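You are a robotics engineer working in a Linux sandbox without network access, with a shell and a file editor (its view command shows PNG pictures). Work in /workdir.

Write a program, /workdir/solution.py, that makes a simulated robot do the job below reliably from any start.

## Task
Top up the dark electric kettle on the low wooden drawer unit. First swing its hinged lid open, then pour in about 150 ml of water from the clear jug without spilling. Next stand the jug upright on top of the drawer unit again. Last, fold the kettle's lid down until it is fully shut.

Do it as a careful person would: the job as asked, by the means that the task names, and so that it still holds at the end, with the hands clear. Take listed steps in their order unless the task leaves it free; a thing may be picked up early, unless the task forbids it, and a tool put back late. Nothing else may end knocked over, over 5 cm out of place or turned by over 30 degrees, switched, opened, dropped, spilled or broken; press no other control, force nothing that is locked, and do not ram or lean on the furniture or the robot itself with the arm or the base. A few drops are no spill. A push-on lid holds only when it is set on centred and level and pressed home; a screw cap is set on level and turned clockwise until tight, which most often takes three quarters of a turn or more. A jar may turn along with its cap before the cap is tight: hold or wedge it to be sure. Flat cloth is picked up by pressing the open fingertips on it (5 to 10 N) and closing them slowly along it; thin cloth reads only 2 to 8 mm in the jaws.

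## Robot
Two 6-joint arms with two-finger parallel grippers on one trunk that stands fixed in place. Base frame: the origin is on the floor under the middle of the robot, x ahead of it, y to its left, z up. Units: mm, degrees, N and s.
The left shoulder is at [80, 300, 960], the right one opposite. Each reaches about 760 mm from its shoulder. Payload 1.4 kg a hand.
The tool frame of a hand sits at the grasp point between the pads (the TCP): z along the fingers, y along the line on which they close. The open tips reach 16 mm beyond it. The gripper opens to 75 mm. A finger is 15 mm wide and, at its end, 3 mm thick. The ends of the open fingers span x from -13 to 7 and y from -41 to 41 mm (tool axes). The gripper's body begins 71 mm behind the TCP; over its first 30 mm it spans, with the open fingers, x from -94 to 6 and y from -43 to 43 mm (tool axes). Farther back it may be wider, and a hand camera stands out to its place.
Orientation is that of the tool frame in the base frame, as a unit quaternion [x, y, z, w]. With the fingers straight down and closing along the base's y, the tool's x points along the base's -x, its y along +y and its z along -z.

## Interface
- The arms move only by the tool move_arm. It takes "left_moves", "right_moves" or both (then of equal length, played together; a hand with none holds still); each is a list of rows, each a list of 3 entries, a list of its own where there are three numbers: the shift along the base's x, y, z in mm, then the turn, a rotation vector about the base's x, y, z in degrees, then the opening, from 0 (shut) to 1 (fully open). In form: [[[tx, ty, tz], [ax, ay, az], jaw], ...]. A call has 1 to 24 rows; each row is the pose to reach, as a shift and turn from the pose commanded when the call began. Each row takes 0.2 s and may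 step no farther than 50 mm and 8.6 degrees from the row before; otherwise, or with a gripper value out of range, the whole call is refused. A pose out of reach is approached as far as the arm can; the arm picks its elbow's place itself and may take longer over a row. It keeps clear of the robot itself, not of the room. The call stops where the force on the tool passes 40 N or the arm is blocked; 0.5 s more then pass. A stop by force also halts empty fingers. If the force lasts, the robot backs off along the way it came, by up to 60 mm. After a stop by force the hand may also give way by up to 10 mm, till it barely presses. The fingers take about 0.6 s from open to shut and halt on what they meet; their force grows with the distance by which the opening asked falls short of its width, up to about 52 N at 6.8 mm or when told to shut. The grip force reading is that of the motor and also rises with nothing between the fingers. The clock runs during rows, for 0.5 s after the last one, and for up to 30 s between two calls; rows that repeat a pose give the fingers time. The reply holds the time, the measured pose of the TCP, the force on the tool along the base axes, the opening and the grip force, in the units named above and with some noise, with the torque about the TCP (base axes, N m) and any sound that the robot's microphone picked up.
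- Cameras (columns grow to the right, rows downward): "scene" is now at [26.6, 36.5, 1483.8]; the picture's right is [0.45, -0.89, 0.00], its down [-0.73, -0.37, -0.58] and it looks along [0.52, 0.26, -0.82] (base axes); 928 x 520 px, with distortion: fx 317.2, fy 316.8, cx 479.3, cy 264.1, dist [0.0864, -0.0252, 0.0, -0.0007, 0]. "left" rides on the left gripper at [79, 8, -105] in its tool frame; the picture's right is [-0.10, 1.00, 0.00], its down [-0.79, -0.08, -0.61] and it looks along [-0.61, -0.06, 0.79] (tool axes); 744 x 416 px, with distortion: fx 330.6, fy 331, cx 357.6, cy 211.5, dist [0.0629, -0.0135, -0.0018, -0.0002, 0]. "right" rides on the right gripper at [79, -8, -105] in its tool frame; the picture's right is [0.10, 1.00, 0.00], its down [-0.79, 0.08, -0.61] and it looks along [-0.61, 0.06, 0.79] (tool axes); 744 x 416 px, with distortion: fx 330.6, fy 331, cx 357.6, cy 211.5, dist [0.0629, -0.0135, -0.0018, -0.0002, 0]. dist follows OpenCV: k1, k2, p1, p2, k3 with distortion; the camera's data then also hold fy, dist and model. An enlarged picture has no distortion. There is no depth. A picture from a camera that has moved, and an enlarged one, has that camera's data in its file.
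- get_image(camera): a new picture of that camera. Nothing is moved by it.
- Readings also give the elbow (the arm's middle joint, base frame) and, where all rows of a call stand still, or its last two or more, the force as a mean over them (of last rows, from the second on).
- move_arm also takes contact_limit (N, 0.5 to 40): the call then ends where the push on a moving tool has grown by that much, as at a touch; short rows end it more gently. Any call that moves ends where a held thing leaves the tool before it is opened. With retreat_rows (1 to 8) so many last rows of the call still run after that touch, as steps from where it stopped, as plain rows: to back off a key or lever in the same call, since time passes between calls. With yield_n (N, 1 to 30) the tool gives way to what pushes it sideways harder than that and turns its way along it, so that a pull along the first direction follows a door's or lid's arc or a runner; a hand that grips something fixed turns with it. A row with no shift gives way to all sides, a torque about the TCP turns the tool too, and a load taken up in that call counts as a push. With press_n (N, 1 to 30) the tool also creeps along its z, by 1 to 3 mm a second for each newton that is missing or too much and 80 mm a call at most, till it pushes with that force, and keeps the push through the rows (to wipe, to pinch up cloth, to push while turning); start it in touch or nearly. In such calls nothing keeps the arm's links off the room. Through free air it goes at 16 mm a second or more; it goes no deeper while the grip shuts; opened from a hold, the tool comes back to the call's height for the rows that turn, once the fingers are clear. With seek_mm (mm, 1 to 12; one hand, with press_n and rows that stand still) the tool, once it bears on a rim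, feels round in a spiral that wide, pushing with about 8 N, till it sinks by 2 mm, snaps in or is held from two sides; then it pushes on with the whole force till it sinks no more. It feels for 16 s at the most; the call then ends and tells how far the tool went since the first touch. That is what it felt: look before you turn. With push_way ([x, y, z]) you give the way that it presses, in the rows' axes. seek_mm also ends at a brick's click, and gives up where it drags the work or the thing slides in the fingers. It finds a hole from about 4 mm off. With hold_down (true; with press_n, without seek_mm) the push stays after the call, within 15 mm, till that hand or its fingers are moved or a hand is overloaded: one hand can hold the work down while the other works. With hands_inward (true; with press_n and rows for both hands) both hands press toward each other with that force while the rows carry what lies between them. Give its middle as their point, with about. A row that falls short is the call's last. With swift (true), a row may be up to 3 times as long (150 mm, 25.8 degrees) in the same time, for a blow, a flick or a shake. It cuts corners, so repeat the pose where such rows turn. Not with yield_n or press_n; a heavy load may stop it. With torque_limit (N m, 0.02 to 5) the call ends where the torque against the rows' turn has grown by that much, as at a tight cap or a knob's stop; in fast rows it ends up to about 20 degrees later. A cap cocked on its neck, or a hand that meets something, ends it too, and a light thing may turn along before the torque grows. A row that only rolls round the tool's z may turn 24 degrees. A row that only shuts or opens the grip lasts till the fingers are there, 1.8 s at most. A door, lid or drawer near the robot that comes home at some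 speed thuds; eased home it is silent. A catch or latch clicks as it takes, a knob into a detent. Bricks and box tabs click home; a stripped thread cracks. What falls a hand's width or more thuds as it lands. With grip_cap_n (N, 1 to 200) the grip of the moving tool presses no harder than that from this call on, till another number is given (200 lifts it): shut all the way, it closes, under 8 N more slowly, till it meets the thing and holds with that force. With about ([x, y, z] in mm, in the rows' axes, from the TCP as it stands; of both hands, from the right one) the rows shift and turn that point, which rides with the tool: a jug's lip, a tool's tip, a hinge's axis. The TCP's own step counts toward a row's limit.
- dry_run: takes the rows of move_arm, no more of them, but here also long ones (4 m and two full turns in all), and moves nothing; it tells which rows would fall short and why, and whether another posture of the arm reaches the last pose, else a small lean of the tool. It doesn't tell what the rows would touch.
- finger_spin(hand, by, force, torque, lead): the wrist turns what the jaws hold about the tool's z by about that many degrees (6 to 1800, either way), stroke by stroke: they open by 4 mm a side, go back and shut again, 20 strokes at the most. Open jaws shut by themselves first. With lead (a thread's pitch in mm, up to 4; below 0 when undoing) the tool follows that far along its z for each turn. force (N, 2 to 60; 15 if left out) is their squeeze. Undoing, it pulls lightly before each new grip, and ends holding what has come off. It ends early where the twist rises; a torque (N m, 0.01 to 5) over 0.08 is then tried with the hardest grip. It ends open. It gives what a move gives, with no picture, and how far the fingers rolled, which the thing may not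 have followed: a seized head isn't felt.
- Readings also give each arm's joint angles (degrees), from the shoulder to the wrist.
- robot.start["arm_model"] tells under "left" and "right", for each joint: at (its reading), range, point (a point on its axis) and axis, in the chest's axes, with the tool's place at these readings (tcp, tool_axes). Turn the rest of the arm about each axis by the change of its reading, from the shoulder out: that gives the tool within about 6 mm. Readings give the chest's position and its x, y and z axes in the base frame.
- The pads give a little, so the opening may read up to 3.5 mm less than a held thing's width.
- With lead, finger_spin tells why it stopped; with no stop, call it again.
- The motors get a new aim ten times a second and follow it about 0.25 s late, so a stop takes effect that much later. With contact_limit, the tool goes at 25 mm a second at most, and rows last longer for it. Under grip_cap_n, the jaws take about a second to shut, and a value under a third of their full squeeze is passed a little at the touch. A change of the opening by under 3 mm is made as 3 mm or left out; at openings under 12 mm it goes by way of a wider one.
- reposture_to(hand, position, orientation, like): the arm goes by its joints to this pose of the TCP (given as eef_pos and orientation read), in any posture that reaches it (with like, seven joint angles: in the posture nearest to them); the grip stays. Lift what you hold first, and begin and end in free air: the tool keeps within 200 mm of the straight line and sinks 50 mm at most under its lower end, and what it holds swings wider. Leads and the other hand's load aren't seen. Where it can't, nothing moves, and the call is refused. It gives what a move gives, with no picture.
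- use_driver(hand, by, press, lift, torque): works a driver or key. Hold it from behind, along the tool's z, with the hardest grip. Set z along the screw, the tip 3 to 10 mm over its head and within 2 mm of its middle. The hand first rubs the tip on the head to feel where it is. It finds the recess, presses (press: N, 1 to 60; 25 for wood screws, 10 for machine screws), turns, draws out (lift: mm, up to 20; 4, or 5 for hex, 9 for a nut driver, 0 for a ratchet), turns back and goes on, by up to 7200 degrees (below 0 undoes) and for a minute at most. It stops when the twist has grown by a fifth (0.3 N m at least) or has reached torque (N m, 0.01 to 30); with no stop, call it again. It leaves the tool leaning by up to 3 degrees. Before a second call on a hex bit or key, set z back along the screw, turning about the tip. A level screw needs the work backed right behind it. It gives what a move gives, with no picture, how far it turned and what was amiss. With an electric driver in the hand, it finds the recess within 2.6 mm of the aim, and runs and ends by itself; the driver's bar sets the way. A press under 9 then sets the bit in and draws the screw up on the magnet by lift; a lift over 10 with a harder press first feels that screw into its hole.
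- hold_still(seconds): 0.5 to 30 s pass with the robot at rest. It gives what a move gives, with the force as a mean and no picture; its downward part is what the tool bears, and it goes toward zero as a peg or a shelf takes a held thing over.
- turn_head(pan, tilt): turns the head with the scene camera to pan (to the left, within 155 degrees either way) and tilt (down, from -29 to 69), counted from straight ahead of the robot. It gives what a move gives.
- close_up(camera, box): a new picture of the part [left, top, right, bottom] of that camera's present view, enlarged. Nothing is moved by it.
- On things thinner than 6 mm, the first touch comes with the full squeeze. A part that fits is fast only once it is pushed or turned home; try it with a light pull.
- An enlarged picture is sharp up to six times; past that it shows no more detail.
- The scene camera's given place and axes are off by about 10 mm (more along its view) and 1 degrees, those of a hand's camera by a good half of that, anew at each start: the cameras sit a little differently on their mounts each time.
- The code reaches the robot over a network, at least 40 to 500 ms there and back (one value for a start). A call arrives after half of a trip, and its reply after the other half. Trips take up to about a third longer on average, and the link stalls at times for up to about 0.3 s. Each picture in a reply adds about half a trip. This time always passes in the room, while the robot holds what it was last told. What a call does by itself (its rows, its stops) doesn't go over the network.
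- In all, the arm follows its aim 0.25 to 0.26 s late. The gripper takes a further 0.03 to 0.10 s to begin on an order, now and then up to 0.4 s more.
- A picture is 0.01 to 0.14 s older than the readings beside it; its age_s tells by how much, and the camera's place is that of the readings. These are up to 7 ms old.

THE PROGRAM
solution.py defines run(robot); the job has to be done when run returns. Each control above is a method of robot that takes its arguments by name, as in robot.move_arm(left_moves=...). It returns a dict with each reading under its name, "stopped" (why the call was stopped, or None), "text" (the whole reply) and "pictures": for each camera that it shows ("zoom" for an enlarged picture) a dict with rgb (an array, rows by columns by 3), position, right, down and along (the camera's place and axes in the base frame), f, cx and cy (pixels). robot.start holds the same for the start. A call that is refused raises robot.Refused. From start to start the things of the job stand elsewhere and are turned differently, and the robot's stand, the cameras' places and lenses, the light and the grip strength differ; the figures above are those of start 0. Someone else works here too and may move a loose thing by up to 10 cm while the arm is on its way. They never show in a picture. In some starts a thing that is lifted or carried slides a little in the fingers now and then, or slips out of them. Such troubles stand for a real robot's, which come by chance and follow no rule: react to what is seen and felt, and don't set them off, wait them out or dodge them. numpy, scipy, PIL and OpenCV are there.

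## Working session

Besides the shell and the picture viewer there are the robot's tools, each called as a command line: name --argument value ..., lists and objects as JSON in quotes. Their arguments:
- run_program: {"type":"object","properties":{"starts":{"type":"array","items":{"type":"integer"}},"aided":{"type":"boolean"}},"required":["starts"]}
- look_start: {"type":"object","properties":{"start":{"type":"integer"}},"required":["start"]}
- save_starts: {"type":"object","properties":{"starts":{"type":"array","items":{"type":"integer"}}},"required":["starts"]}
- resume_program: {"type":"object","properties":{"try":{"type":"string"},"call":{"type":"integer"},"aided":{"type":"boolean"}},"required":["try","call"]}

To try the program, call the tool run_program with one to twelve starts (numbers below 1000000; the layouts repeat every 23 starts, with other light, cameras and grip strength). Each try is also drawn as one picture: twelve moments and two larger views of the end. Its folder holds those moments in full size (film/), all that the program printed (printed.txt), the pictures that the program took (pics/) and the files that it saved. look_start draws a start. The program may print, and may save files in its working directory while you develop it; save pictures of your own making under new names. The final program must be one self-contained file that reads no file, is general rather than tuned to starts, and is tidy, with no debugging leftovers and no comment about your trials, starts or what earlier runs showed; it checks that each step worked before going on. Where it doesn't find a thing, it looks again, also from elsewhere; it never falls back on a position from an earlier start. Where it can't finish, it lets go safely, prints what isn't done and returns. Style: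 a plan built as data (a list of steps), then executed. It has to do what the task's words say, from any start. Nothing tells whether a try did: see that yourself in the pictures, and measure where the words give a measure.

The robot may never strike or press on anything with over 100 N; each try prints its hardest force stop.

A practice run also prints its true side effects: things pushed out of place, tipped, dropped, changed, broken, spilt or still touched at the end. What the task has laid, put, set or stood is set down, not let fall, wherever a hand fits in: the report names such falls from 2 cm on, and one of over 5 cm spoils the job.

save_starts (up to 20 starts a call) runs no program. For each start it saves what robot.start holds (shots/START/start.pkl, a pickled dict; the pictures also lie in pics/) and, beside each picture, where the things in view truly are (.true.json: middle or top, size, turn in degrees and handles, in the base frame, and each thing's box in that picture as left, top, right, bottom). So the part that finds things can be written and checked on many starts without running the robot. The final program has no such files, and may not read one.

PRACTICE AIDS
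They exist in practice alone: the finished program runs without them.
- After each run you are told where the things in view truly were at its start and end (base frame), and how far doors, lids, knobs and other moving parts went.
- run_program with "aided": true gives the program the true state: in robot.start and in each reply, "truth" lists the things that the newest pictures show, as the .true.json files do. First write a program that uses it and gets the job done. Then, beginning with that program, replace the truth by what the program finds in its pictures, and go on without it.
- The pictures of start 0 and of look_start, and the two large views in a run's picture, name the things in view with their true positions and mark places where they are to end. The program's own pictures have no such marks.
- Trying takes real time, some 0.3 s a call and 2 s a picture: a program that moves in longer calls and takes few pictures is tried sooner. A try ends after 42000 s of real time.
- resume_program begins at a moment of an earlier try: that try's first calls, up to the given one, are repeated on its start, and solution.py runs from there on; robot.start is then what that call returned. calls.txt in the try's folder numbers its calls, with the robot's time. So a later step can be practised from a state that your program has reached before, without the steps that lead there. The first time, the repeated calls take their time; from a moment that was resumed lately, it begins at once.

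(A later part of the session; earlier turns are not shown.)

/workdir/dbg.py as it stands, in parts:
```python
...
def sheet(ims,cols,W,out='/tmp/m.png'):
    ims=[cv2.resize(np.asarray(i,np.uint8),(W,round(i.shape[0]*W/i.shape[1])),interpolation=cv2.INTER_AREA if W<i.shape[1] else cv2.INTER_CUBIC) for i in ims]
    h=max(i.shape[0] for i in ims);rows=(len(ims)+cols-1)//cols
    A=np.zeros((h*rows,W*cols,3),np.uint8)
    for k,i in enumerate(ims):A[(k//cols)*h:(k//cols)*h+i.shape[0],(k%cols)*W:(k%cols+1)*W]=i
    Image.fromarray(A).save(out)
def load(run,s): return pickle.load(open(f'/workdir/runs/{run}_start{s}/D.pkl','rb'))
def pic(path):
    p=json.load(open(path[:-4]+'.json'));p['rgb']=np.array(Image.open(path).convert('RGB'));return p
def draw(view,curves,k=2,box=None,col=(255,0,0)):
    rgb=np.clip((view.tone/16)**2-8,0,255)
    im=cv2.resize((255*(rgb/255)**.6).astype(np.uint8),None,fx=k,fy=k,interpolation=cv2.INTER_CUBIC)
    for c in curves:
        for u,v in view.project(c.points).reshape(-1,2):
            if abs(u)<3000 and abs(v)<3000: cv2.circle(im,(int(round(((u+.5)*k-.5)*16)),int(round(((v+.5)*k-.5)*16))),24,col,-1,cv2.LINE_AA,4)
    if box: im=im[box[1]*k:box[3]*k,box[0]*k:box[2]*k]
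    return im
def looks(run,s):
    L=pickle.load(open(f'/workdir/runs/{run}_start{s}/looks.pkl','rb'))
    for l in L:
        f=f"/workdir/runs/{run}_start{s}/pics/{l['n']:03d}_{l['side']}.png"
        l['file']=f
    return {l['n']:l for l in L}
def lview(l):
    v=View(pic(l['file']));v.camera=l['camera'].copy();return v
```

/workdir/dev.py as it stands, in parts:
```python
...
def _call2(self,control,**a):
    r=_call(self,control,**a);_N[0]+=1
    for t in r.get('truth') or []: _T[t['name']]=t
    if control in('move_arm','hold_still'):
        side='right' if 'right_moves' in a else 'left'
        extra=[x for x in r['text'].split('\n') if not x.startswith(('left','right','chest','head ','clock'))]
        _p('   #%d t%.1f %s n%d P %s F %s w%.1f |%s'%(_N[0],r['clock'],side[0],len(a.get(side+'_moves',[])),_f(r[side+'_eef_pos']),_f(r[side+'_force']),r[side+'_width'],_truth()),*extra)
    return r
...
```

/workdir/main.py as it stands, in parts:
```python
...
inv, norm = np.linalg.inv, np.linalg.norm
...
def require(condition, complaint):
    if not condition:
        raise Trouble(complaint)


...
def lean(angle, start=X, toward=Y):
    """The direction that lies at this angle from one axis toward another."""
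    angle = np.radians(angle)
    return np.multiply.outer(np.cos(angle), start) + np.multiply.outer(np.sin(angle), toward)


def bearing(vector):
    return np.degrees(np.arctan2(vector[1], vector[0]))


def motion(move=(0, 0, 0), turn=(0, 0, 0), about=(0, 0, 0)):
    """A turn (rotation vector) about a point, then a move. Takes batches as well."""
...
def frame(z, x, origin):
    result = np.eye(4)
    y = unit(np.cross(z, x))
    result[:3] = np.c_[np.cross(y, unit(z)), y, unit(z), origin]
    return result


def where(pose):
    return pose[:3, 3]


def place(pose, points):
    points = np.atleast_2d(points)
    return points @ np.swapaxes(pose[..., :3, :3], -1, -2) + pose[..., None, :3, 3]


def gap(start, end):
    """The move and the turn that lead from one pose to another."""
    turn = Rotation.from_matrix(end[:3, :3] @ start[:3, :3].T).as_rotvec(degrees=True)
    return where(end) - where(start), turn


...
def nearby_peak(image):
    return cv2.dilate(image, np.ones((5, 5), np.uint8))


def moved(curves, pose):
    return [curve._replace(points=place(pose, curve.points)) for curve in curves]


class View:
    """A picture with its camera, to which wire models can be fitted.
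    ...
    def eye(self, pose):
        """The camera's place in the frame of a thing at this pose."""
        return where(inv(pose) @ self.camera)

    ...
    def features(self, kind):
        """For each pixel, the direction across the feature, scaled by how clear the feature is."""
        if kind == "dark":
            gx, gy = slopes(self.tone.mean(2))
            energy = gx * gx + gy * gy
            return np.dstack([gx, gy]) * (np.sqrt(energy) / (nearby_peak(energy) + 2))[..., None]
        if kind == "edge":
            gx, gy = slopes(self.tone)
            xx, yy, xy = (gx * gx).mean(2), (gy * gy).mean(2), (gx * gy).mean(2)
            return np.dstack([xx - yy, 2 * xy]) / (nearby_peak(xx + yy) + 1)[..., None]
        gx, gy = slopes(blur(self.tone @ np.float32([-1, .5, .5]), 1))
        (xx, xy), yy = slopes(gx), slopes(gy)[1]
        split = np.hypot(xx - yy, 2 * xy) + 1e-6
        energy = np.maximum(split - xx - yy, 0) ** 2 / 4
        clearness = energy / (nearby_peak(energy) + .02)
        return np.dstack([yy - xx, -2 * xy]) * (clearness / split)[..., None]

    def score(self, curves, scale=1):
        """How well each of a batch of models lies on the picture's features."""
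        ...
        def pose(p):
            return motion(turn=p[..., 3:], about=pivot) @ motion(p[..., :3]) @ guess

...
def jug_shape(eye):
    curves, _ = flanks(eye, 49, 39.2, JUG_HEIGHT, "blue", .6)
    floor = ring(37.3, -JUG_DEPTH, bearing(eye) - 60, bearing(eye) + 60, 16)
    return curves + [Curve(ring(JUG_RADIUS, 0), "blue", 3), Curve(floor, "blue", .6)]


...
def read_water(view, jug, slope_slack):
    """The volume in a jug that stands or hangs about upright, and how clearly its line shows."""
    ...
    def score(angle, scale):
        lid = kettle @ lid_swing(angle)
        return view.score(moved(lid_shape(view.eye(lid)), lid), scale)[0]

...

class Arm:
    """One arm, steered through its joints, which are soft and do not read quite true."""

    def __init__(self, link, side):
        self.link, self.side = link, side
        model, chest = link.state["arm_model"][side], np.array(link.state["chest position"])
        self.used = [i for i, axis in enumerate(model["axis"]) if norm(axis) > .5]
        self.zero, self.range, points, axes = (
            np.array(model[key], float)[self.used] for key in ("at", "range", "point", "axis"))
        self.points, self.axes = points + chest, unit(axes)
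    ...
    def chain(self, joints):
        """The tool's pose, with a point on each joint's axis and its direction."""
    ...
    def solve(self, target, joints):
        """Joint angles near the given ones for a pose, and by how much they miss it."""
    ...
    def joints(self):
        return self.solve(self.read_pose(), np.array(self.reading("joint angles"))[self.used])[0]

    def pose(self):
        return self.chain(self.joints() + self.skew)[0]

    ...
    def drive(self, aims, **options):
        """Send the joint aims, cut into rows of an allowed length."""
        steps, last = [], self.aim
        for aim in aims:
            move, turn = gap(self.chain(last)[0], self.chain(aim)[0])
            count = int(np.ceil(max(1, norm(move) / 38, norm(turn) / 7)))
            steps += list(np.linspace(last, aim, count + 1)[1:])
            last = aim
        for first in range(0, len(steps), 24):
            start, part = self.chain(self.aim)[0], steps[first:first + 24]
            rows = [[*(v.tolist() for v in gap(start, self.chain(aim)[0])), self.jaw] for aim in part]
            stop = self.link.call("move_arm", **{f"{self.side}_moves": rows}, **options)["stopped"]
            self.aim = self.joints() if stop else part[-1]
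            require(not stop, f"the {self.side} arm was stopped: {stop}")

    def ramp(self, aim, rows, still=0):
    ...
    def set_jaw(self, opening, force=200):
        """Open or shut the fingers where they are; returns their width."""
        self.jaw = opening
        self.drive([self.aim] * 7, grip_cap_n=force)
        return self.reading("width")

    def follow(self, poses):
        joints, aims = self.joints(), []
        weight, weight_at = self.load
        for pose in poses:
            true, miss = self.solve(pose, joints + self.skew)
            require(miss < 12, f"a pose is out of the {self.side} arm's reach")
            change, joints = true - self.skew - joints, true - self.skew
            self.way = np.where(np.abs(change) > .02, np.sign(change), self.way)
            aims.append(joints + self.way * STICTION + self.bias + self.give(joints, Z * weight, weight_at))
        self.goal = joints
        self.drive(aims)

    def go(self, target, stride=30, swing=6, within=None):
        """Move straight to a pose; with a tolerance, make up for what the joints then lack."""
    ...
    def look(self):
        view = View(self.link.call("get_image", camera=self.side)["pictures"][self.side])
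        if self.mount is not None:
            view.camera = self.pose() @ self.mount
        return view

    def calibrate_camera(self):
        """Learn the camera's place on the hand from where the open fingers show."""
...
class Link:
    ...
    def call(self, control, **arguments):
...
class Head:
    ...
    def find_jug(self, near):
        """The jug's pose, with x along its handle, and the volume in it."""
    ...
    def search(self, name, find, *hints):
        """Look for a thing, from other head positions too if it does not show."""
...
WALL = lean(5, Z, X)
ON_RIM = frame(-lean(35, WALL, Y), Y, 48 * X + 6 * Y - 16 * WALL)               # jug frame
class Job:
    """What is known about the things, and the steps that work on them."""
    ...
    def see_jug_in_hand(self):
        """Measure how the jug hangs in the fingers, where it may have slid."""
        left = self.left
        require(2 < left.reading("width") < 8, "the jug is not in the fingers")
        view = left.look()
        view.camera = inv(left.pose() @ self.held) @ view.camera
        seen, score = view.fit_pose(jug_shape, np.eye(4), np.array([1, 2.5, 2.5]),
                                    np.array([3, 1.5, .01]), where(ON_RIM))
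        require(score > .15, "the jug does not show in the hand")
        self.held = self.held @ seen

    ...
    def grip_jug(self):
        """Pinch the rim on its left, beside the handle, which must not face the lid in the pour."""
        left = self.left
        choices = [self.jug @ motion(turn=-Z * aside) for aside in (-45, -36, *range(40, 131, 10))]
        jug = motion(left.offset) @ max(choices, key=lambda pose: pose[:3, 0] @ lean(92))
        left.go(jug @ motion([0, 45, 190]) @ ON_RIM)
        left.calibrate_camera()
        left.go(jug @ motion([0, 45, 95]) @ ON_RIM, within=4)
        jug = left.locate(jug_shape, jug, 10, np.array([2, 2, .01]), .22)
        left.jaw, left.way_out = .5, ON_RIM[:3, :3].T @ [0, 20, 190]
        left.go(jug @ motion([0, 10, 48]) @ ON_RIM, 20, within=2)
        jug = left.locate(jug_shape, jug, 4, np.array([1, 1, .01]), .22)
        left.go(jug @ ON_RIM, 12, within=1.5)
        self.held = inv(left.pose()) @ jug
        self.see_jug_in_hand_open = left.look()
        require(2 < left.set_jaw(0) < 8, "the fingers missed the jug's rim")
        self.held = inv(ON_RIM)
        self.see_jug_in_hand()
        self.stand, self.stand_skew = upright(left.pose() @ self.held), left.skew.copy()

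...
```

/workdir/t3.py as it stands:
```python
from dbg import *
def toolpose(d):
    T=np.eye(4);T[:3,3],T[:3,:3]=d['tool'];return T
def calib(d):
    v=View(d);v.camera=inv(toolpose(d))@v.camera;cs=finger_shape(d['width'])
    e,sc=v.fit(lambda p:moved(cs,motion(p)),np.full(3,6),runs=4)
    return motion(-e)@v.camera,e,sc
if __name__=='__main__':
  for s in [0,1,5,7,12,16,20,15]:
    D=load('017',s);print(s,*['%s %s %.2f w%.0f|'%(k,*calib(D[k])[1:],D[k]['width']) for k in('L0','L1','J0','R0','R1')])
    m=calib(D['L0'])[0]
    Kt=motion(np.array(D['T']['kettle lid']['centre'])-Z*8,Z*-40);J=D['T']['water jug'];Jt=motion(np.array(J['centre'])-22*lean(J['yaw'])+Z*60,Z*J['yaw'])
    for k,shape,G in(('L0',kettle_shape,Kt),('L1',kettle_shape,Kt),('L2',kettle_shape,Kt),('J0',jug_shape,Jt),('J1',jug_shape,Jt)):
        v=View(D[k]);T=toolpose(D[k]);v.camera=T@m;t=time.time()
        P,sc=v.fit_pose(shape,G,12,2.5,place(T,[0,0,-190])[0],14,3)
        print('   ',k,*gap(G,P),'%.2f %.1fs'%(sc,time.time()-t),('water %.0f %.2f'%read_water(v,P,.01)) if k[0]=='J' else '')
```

run_program --starts '[0]' --aided true

```text
start 0: the program ran to its end; ended at 8 s after 18 calls; force stops 0; side effects: none; picture: runs/019_start0/film.png
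truly, at the start (base frame, mm): kettle lid middle [533.0, -17.0, 830.0], turned to -0.0 degrees (shut 0.0, open 85.0); water jug middle [382.0, 80.0, 660.0], turned 54.0 degrees; electric kettle middle [551.0, -32.0, 719.0], turned -40.0 degrees; pedestal top top [607.0, 49.0, 600.0], turned -45.0 degrees; tissue pack middle [590.0, 187.0, 761.0], turned -137.0 degrees; tissue pack middle [590.0, 187.0, 726.0], turned -133.0 degrees; tissue pack middle [590.0, 187.0, 691.0], turned -137.0 degrees; tissue pack middle [590.0, 187.0, 656.0], turned -133.0 degrees; cup lid middle [700.0, -403.0, 894.0], turned -135.0 degrees; clear tub middle [598.0, 202.0, 670.0], turned -135.0 degrees; takeaway cup middle [700.0, -403.0, 805.0], turned -135.0 degrees; tissue pack middle [590.0, 187.0, 621.0], turned -137.0 degrees; small card box middle [757.0, -304.0, 767.0], turned -105.0 degrees; pedestal key middle [550.0, -234.0, 538.0], turned -135.0 degrees; pedestal lock middle [565.0, -222.0, 538.0], turned to 90.0 degrees (shut 0.0, open 90.0); kettle switch middle [617.0, -88.0, 639.0], turned to 0.0 degrees (shut 0.0, open 14.0)
truly, at the end (base frame, mm): kettle lid middle [533.0, -17.0, 830.0], turned to -0.0 degrees (shut 0.0, open 85.0); water jug middle [382.0, 80.0, 660.0], turned 54.0 degrees; electric kettle middle [551.0, -32.0, 719.0], turned -40.0 degrees; pedestal top top [607.0, 49.0, 600.0], turned -45.0 degrees; tissue pack middle [590.0, 187.0, 761.0], turned -137.0 degrees; tissue pack middle [590.0, 187.0, 726.0], turned -133.0 degrees; tissue pack middle [590.0, 187.0, 691.0], turned -137.0 degrees; tissue pack middle [590.0, 187.0, 656.0], turned -133.0 degrees; kettle base middle [534.0, -18.0, 611.0], turned -40.0 degrees; clear tub middle [598.0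, 202.0, 670.0], turned -135.0 degrees; tissue pack middle [590.0, 187.0, 621.0], turned -137.0 degrees; cup lid middle [700.0, -403.0, 894.0], turned -135.0 degrees; takeaway cup middle [700.0, -403.0, 805.0], turned -135.0 degrees; kettle switch middle [617.0, -88.0, 639.0], turned to 0.0 degrees (shut 0.0, open 14.0); small card box middle [757.0, -304.0, 767.0], turned -105.0 degrees; pedestal key middle [550.0, -234.0, 538.0], turned -135.0 degrees
truly, parts that move: kettle lid turns from 0 (shut) to 85 (open) degrees: -0 at the start, -0 to -0 on the way, -0 at the end; pedestal lock turns from 0 (shut) to 90 (open) degrees: 90 at the start, 90 to 90 on the way, 90 at the end; kettle switch turns from 0 (shut) to 14 (open) degrees: 0 at the start, 0 to 0 on the way, 0 at the end; pedestal top drawer slides from 0 (shut) to 330 (open) mm: 0 at the start, 0 to 0 on the way, 0 at the end
 0.0 degrees; no clear posture reaches the last pose from here; it does with the tool turned by [-9.0, 10.0, -7.0] degrees about the base axes)"}
every row is in reach
30 720 every row is in reach
30 780 left hand would fall short: row 11, 12, 13 (row 11: the arm would meet the robot's body; short by 5.0 mm and 0.0 degrees; no clear posture reaches the last pose from here; it does with the tool turned by [-17.0, 20.0, -14.0] degrees about the base axes)
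30 840 every row is in reach
30 900 every row is in reach
30 960 every row is in reach
30 1020 every row is in reach
130 720 every row is in reach
130 780 left hand would fall short: row 11, 12, 13 (row 11: the arm would meet the robot's body; short by 5.0 mm and 0.0 degrees; no clear posture reaches the last pose from here; it does with the tool turned by [-17.0, 20.0, -14.0] degrees about the base axes)
130 840 every row is in reach
130 900 every row is in reach
130 960 every row is in reach
130 1020 every row is in reach
clock: 6.6
left_eef_pos: [318.2, 107.8, 805.6]
left_orientation: [-0.007, 0.957, -0.037, 0.287]
left_force: [3.2, -2.0, -1.3]
left_ft_torque: [0.06, 0.04, -0.04]
left_width: 75.1
left_grip_force: 0.0
left_joint angles: [41.4, 10.1, 0.0, 141.5, -0.4, 108.3, 37.5]
left_elbow: [110.2, 256.0, 1220.0]
left hand out of reach, approached as far as the arm can: row 4 (row 4: the arm would meet the robot's body; short by 7.0 mm and 0.0 degrees)
right_eef_pos: [396.6, -303.6, 884.2]
right_orientation: [0.001, 1.0, -0.004, 0.0]
right_force: [0.4, -1.2, -0.5]
right_ft_torque: [-0.03, 0.0, -0.01]
right_width: 75.1
right_grip_force: 0.0
right_joint angles: [-0.4, 26.8, 0.0, 93.4, 59.8, 90.4, -0.3]
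right_elbow: [198.9, -300.9, 1196.0]
left joints allow a turn about the tool's z of: [160.0, -80.0]
chest position: [-0.1, 0.0, 959.9]
chest axes: [[1.0, 0.0, 0.0], [0.0, 1.0, 0.0], [0.0, 0.0, 1.0]]
head pan, tilt: [26.7, 54.6]
['stopped', 'text', 'clock', 'left_eef_pos', 'left_orientation', 'left_force', 'left_ft_torque', 'left_width', 'left_grip_force', 'left_joint angles', 'left_elbow', 'left hand out of reach, approached as far as the arm can', 'right_eef_pos', 'right_orientation', 'right_force', 'right_ft_torque', 'right_width', 'right_grip_force', 'right_joint angles', 'right_elbow', "left joints allow a turn about the tool's z of", 'chest position', 'chest axes', 'head pan, tilt', 'truth', 'pictures']
clock: 7.6
left_eef_pos: [357.6, 106.5, 810.6]
left_orientation: [-0.011, 0.954, -0.041, 0.297]
left
```

```bash
cd /workdir && cat > x1.py <<'E'

def run(robot):
    import re
    job=Job(robot);l=job.left
    def dry(poses):
        start=l.chain(l.aim)[0]
        rows=[[*(v.tolist() for v in gap(start,p)),1.] for p in poses]
        return robot.dry_run(left_moves=rows)['text']
    for az,ln in((90,35),(70,35),(120,35),(90,10)):
        R=motion(turn=Z*az)@frame(-lean(ln,WALL,Y),Y,[0,0,0])
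        G=lambda x,z:motion([x,110,z])@R@motion([-79,-8,105])
        out=[]
        for z in range(700,960,20):
            xs=list(range(250,140,-5))
            t=dry([G(300,z)]+[G(x,z) for x in xs]);m=re.search(r'\(row (\d+): ([a-z \']*)',t)
            out.append('%d:%s'%(z,xs[int(m.group(1))-2] if m else '-')+('' if not m or 'body' in m.group(2) else '*'))
        print(az,ln,*out)
E
cat main.py x1.py > solution.py; python - <<'E'
import json,glob,numpy as np
for s in range(23):
    T={}
    for f in glob.glob(f'shots/{s}/pics/*.true.json'):
        d=json.load(open(f));d=d if isinstance(d,list) else d.get('things',d)
        for t in d:T[t['name']]=t
    j=T['water jug'];k=T['kettle lid']['centre'];y=np.radians(j['yaw']);c=np.array(j['centre'][:2])-22*np.array([np.cos(y),np.sin(y)])
    print(s,k[:2],c.round(),j['yaw'],(c-k[:2]).round(),end=' || ' if s%2==0 else '\n')
E
```

```text
0 [533.0, -17.0] [369.  62.] 54.0 [-164.   79.] || 1 [603.0, -17.0] [476.  91.] -139.0 [-127.  108.]
2 [533.0, -17.0] [385.  92.] 44.0 [-148.  109.] || 3 [533.0, -17.0] [380.  75.] -127.0 [-153.   92.]
4 [533.0, -17.0] [391.  79.] 57.0 [-142.   96.] || 5 [533.0, -17.0] [441. 125.] -136.0 [-92. 142.]
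6 [533.0, -17.0] [400.  84.] -144.0 [-133.  101.] || 7 [568.0, 19.0] [414. 103.] 40.0 [-154.   84.]
8 [533.0, -17.0] [430. 126.] -139.0 [-103.  143.] || 9 [533.0, -17.0] [414. 113.] -142.0 [-119.  130.]
10 [533.0, -17.0] [352.  40.] 39.0 [-181.   57.] || 11 [533.0, -17.0] [375.  78.] 46.0 [-158.   95.]
12 [533.0, -17.0] [407.  97.] 47.0 [-126.  114.] || 13 [533.0, -17.0] [402.  80.] 48.0 [-131.   97.]
14 [533.0, -17.0] [400.  95.] -128.0 [-133.  112.] || 15 [533.0, -17.0] [341.  26.] 45.0 [-192.   43.]
16 [533.0, -17.0] [369.  61.] -134.0 [-164.   78.] || 17 [568.0, 19.0] [438. 122.] -145.0 [-130.  103.]
18 [533.0, -17.0] [401.  89.] -143.0 [-132.  106.] || 19 [603.0, -17.0] [457.  79.] -136.0 [-146.   96.]
20 [603.0, -17.0] [504. 122.] -129.0 [-99. 139.] || 21 [533.0, -17.0] [363.  49.] 47.0 [-170.   66.]
22 [533.0, -17.0] [429. 112.] -134.0 [-104.  129.] || 
```

run_program --starts '[0]' --aided true

```text
start 0: the program ran to its end; ended at 5 s after 52 calls; force stops 0; side effects: none; picture: runs/020_start0/film.png
truly, at the start (base frame, mm): kettle lid middle [533.0, -17.0, 830.0], turned to -0.0 degrees (shut 0.0, open 85.0); water jug middle [382.0, 80.0, 660.0], turned 54.0 degrees; electric kettle middle [551.0, -32.0, 719.0], turned -40.0 degrees; pedestal top top [607.0, 49.0, 600.0], turned -45.0 degrees; tissue pack middle [590.0, 187.0, 761.0], turned -137.0 degrees; tissue pack middle [590.0, 187.0, 726.0], turned -133.0 degrees; tissue pack middle [590.0, 187.0, 691.0], turned -137.0 degrees; tissue pack middle [590.0, 187.0, 656.0], turned -133.0 degrees; cup lid middle [700.0, -403.0, 894.0], turned -135.0 degrees; clear tub middle [598.0, 202.0, 670.0], turned -135.0 degrees; takeaway cup middle [700.0, -403.0, 805.0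], turned -135.0 degrees; tissue pack middle [590.0, 187.0, 621.0], turned -137.0 degrees; small card box middle [757.0, -304.0, 767.0], turned -105.0 degrees; pedestal key middle [550.0, -234.0, 538.0], turned -135.0 degrees; pedestal lock middle [565.0, -222.0, 538.0], turned to 90.0 degrees (shut 0.0, open 90.0); kettle switch middle [617.0, -88.0, 639.0], turned to 0.0 degrees (shut 0.0, open 14.0)
truly, at the end (base frame, mm): kettle lid middle [533.0, -17.0, 830.0], turned to -0.0 degrees (shut 0.0, open 85.0); water jug middle [382.0, 80.0, 660.0], turned 54.0 degrees; electric kettle middle [551.0, -32.0, 719.0], turned -40.0 degrees; pedestal top top [607.0, 49.0, 600.0], turned -45.0 degrees; tissue pack middle [590.0, 187.0, 761.0], turned -137.0 degrees; tissue pack middle [590.0, 187.0, 726.0], turned -133.0 degrees; tissue pack middle [590.0, 187.0, 691.0], turned -137.0 degrees; tissue pack middle [590.0, 187.0, 656.0], turned -133.0 degrees; cup lid middle [700.0, -403.0, 894.0], turned -135.0 degrees; clear tub middle [598.0, 202.0, 670.0], turned -135.0 degrees; takeaway cup middle [700.0, -403.0, 805.0], turned -135.0 degrees; tissue pack middle [590.0, 187.0, 621.0], turned -137.0 degrees; small card box middle [757.0, -304.0, 767.0], turned -105.0 degrees; pedestal key middle [550.0, -234.0, 538.0], turned -135.0 degrees; pedestal lock middle [565.0, -222.0, 538.0], turned to 90.0 degrees (shut 0.0, open 90.0); kettle switch middle [617.0, -88.0, 639.0], turned to 0.0 degrees (shut 0.0, open 14.0)
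truly, parts that move: kettle lid turns from 0 (shut) to 85 (open) degrees: -0 at the start, -0 to -0 on the way, -0 at the end; pedestal lock turns from 0 (shut) to 90 (open) degrees: 90 at the start, 90 to 90 on the way, 90 at the end; kettle switch turns from 0 (shut) to 14 (open) degrees: 0 at the start, 0 to 0 on the way, 0 at the end
90 35 700:150 720:- 740:- 760:150 780:185 800:185 820:185 840:185 860:175 880:- 900:- 920:- 940:-
70 35 700:160 720:- 740:- 760:150 780:185 800:190 820:190 840:190 860:180 880:- 900:- 920:- 940:-
120 35 700:150 720:- 740:- 760:155 780:185 800:190 820:190 840:190 860:175 880:- 900:- 920:- 940:-
90 10 700:- 720:- 740:- 760:- 780:185 800:185 820:185 840:185 860:- 880:- 900:- 920:- 940:-
```

```bash
cd /workdir && python - <<'E'
s=open('dbg.py').read()
s=s[:s.index('def looks(')]+'''def looks(run,s):
    L=pickle.load(open(f'/workdir/runs/{run}_start{s}/looks.pkl','rb'))
    fs=sorted(f for f in glob.glob(f'/workdir/runs/{run}_start{s}/pics/*.png') if ('left' in f or 'right' in f) and '/000_' not in f)
    assert len(fs)>=len(L),(len(fs),len(L))
    for l,f in zip(L,fs): l['file']=f
    return {l['n']:l for l in L}
def lview(l):
    v=View(pic(l['file']));v.camera=l['camera'].copy();return v
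'''
open('dbg.py','w').write(s)
E
cat > t7.py <<'E'
from dbg import *
L=looks('018',0)
ims=[]
for n in (66,72,74):
    l=L[n];v=lview(l)
    J=l['tool']@(l['held'] if l['held'] is not None else inv(ON_RIM))
    ims.append(draw(v,moved(jug_shape(v.eye(J)),J) if n in(72,74) else [],2,(0,0,500,330)))
l=L[74];v=lview(l)
for k in('blue','edge'):
    f=norm(v.features(k),axis=2)[:330,:500];ims.append(np.dstack([f*255]*3).clip(0,255))
b=v.tone@np.float32([-1,.5,.5]);b=b[:330,:500];ims.append(np.dstack([(b+15)*7]*3).clip(0,255))
sheet(ims,3,640)
E
python t7.py
```

```text
(no output)
```

View /tmp/m.png

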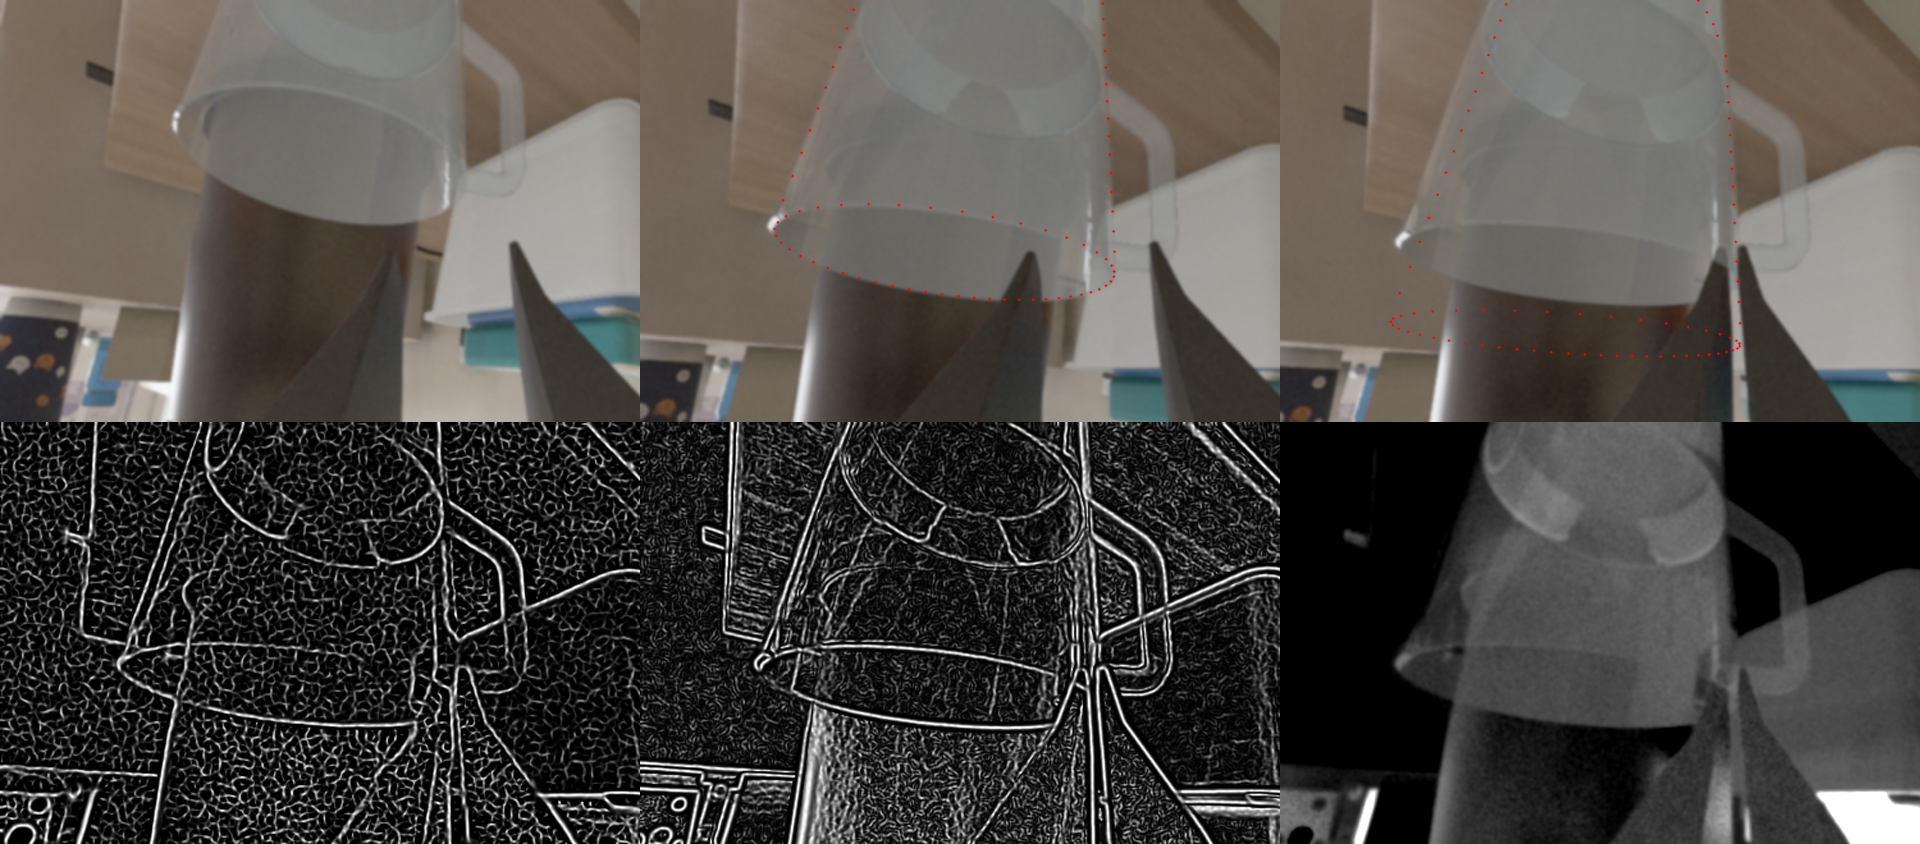

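```bash
cd /workdir && python - <<'E'
s=open('main.py').read()
s=s.replace('''        clearness = energy / (nearby_peak(energy) + .02)
''','''        peak = nearby_peak(energy)
        clearness = energy / (peak + .005 + 2 * np.median(peak))
''')
s=s.replace('''            stop = self.link.call("move_arm", **{f"{self.side}_moves": rows}, **options)["stopped"]
            self.aim = self.joints() if stop else part[-1]
            require(not stop, f"the {self.side} arm was stopped: {stop}")
''','''            reply = self.link.call("move_arm", **{f"{self.side}_moves": rows}, **options)
            short = "hand out of reach" in reply["text"]
            self.aim = self.joints() + self.bias * short if short or reply["stopped"] else part[-1]
            require(not reply["stopped"], f"the {self.side} arm was stopped: {reply['stopped']}")
            require(not short, f"the {self.side} arm fell short")
''')
s=s.replace('''            true, miss = self.solve(pose, joints + self.skew)
''','''            true, miss = self.solve(off_trunk(pose), joints + self.skew)
''')
s=s.replace('''class Arm:
''','''def off_trunk(tool):
    """The pose, moved ahead as far as needed to keep the hand's camera off the trunk's beam."""
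    x, _, z = place(tool, [79, 0, -105])[0]
    return motion(X * max(0, 210 - x - 1.5 * max(0, abs(z - 818) - 52))) @ tool


class Arm:
''')
s=s.replace('''        left.go(jug @ motion([0, 45, 190]) @ ON_RIM)
        left.calibrate_camera()
        left.go(jug @ motion([0, 45, 95]) @ ON_RIM, within=4)
''','''        steep = motion([0, 25, 0], X * 20, where(ON_RIM)) @ ON_RIM
        left.go(jug @ motion(Z * 190) @ steep)
        left.calibrate_camera()
        left.go(jug @ motion(Z * 90) @ steep, within=4)
''')
s=s.replace('''        self.held = inv(left.pose()) @ jug
        self.see_jug_in_hand_open = left.look()
        require(2 < left.set_jaw(0) < 8, "the fingers missed the jug's rim")
        self.held = inv(ON_RIM)
''','''        require(norm(gap(left.pose(), jug @ ON_RIM)[0]) < 7, "the hand did not get to the jug's rim")
        require(2 < left.set_jaw(0) < 8, "the fingers missed the jug's rim")
        self.held = inv(ON_RIM)
''')
open('main.py','w').write(s)
d=open('dev.py').read()
d=d.replace("if not x.startswith(('left','right','chest','head ','clock'))]","if 'out of reach' in x or not x.startswith(('left','right','chest','head ','clock'))]")
open('dev.py','w').write(d)
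E
python -c "
from main import *
s=motion([0,25,0],X*20,where(ON_RIM))@ON_RIM;print(s[:3,2],ON_RIM[:3,2])"
sed -i 's/^for s in/if 1:\n  pass\nfor s in/' t1.py; cat > t1.py <<'E'
from dbg import *
class FH(Head):
    def __init__(s,D):s.D=D;s.view=View(D['scene']);s.log=[]
    def close_up(s,m,reach):
        s.log.append(m);return View(s.D[{330:'wide',110:'jug'}[reach]])
for s in [0,1,5,7,12,16,20,15]:
    D=load('017',s);h=FH(D)
    Kt=np.array(D['T']['kettle lid']['centre'])-Z*8;J=D['T']['water jug'];c=np.array(J['centre'])-22*lean(J['yaw'])+Z*60
    j,V=h.find_jug(Kt);v=View(D['jug'])
    print(s,len(h.log),'J',where(j)-c,'yaw %.1f V %.1f'%(bearing(j[:3,0])-J['yaw'],V),'%.2f %.2f'%(v.score(moved(jug_shape(v.eye(j)),j))[0],read_water(v,j,.004)[1]))
E
python t1.py; python t3.py | grep ' J[01] \[' | grep water
```

```text
[-0.0713938  -0.25988516 -0.96299669] [-0.0713938  -0.57357644 -0.81603492]
0 2 J [ 0.8 -3.7  3.2] yaw -0.0 V 201.4 0.64 0.69
1 3 J [ 7.   2.3 -0.2] yaw 0.9 V 206.6 0.53 0.46
5 3 J [-3.1 -9.7  4.4] yaw -0.2 V 214.5 0.49 0.47
7 3 J [-13.3  -1.6  31.1] yaw -1.1 V 272.3 0.61 0.52
12 2 J [  9.3  -6.2 -14.3] yaw -0.8 V 243.7 0.54 0.44
16 2 J [-4.1  3.5 13.5] yaw 0.1 V 198.8 0.64 0.61
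20 2 J [ 3.7 -5.4 -1.5] yaw -0.2 V 241.0 0.44 0.43
15 2 J [-20.2   4.5   1.8] yaw 0.2 V 273.6 0.59 0.65
    J0 [ 7.8 -7.6 -2.6] [-1.7 -3.  -1. ] 0.28 0.4s water 182 0.28
    J1 [ 0.  -3.4  3.4] [-1.1 -0.4 -1.4] 0.29 0.4s water 203 0.26
    J0 [ -0.1 -12.3  -3.9] [-1.  -0.3 -3.8] 0.29 0.3s water 196 0.24
    J1 [-0.4 -6.1 -1.4] [-1.2  0.1  1. ] 0.29 0.4s water 204 0.19
    J0 [16.4 -5.2  6. ] [ 2.1 -3.8 -1.2] 0.28 0.4s water 209 0.23
    J1 [ 9.7 -6.4  5.3] [ 1.1 -3.2 -0. ] 0.28 0.3s water 211 0.21
    J0 [  5.3  -2.6 -12.3] [-1.4 -0.6  3.1] 0.29 0.4s water 259 0.18
    J1 [ 4.6 -4.6 -6.9] [1.7 0.8 0.1] 0.31 0.4s water 260 0.18
    J0 [  3.8 -10.    2.6] [ 0.5 -3.  -3.5] 0.30 0.4s water 229 0.20
    J1 [ 0.2 -5.   2.9] [ 1.8 -2.1  0.9] 0.28 0.4s water 241 0.20
    J0 [-10.6  -7.1  -6.5] [-1.2  3.  -1.6] 0.30 0.4s water 191 0.14
    J1 [-7.2 -3.9 -3.6] [-0.8  2.7 -0.6] 0.27 0.3s water 194 0.16
    J0 [ 12.2 -17.1   6.2] [ 1.6 -3.5 -0.2] 0.28 0.4s water 238 0.30
    J1 [  3.7 -10.7   7.7] [ 0.4 -3.9 -0.9] 0.26 0.3s water 246 0.32
    J0 [ -5.  -15.1   9. ] [-2.8 -0.3  0.9] 0.31 0.4s water 281 0.34
    J1 [ -2.1 -11.9   9.9] [-2.5 -0.6  0.2] 0.32 0.4s water 283 0.30
```

```bash
cd /workdir && grep -n "off_trunk\|steep\|fell short" main.py && sed -i 's/np.array(\[2, 2, .01\]), .22)/np.array([2, 2, .01]), .17)/; s/np.array(\[1, 1, .01\]), .22)/np.array([1, 1, .01]), .17)/; s/require(score > .15, "the jug does not show in the hand")/require(score > .05, "the jug does not show in the hand")/' main.py && cat main.py dev.py > solution.py && python -c "import solution"
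```

```text
405:def off_trunk(tool):
491:            require(not short, f"the {self.side} arm fell short")
506:            true, miss = self.solve(off_trunk(pose), joints + self.skew)
810:        steep = motion([0, 25, 0], X * 20, where(ON_RIM)) @ ON_RIM
811:        left.go(jug @ motion(Z * 190) @ steep)
813:        left.go(jug @ motion(Z * 90) @ steep, within=4)
```

run_program --starts '[0]' --aided true

```text
start 0: the program ran to its end; ended at 236 s after 169 calls; force stops 0; side effects: spilled 101 ml or g; water jug was dropped, not set down; something was spilt; picture: runs/021_start0/film.png
truly, at the start (base frame, mm): kettle lid middle [533.0, -17.0, 830.0], turned to -0.0 degrees (shut 0.0, open 85.0); water jug middle [382.0, 80.0, 660.0], turned 54.0 degrees; electric kettle middle [551.0, -32.0, 719.0], turned -40.0 degrees; pedestal top top [607.0, 49.0, 600.0], turned -45.0 degrees; tissue pack middle [590.0, 187.0, 761.0], turned -137.0 degrees; tissue pack middle [590.0, 187.0, 726.0], turned -133.0 degrees; tissue pack middle [590.0, 187.0, 691.0], turned -137.0 degrees; tissue pack middle [590.0, 187.0, 656.0], turned -133.0 degrees; cup lid middle [700.0, -403.0, 894.0], turned -135.0 degrees; clear tub middle [598.0, 202.0, 670.0], turned -135.0 degrees; takeaway cup middle [700.0, -403.0, 805.0], turned -135.0 degrees; tissue pack middle [590.0, 187.0, 621.0], turned -137.0 degrees; small card box middle [757.0, -304.0, 767.0], turned -105.0 degrees; pedestal key middle [550.0, -234.0, 538.0], turned -135.0 degrees; pedestal lock middle [565.0, -222.0, 538.0], turned to 90.0 degrees (shut 0.0, open 90.0); kettle switch middle [617.0, -88.0, 639.0], turned to 0.0 degrees (shut 0.0, open 14.0)
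truly, at the end (base frame, mm): kettle lid middle [582.0, -55.0, 896.0], turned to 84.2 degrees (shut 0.0, open 85.0); water jug middle [38.0, 466.0, 60.0], turned 150.0 degrees; electric kettle middle [551.0, -32.0, 719.0], turned -40.0 degrees; tissue pack middle [590.0, 187.0, 761.0], turned -137.0 degrees; tissue pack middle [590.0, 187.0, 726.0], turned -133.0 degrees; tissue pack middle [590.0, 187.0, 691.0], turned -137.0 degrees; cup lid middle [700.0, -403.0, 894.0], turned -135.0 degrees; tissue pack middle [590.0, 187.0, 656.0], turned -133.0 degrees; takeaway cup middle [700.0, -403.0, 805.0], turned -135.0 degrees; clear tub middle [598.0, 202.0, 670.0], turned -135.0 degrees; tissue pack middle [590.0, 187.0, 621.0], turned -137.0 degrees; small card box middle [757.0, -304.0, 767.0], turned -105.0 degrees
truly, parts that move: kettle lid turns from 0 (shut) to 85 (open) degrees: -0 at the start, -0 to 85 on the way, 84.2 at the end; pedestal lock turns from 0 (shut) to 90 (open) degrees: 90 at the start, 90 to 90 on the way, 90 at the end; kettle switch turns from 0 (shut) to 14 (open) degrees: 0 at the start, 0 to 0 on the way, 0 at the end; pedestal top drawer slides from 0 (shut) to 330 (open) mm: 0 at the start, 0 to 0 on the way, 0 at the end; desk lamp head turns from 0 (shut) to 60 (open) degrees: 48 at the start, 48 to 48 on the way, 48 at the end; desk lamp power button slides from 0 (shut) to 2 (open) mm: -0 at the start, -0 to -0 on the way, -0 at the end; pedestal middle drawer slides from 0 (shut) to 330 (open) mm: 0 at the start, 0 to 0 on the way, 0 at the end
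Trying to pour the water and stand the jug down: the left camera does not show what the hand came for.
Trying to pour the water and stand the jug down: the left camera does not show what the hand came for.
Trying to pour the water and stand the jug down: the left arm was stopped: stopped in row 10 (left hand): the held thing left the tool; the commanded pose is now the measured one.
Stopped, as the jug is nowhere to be seen. Not done: pour the water and stand the jug down; shut the lid.
```

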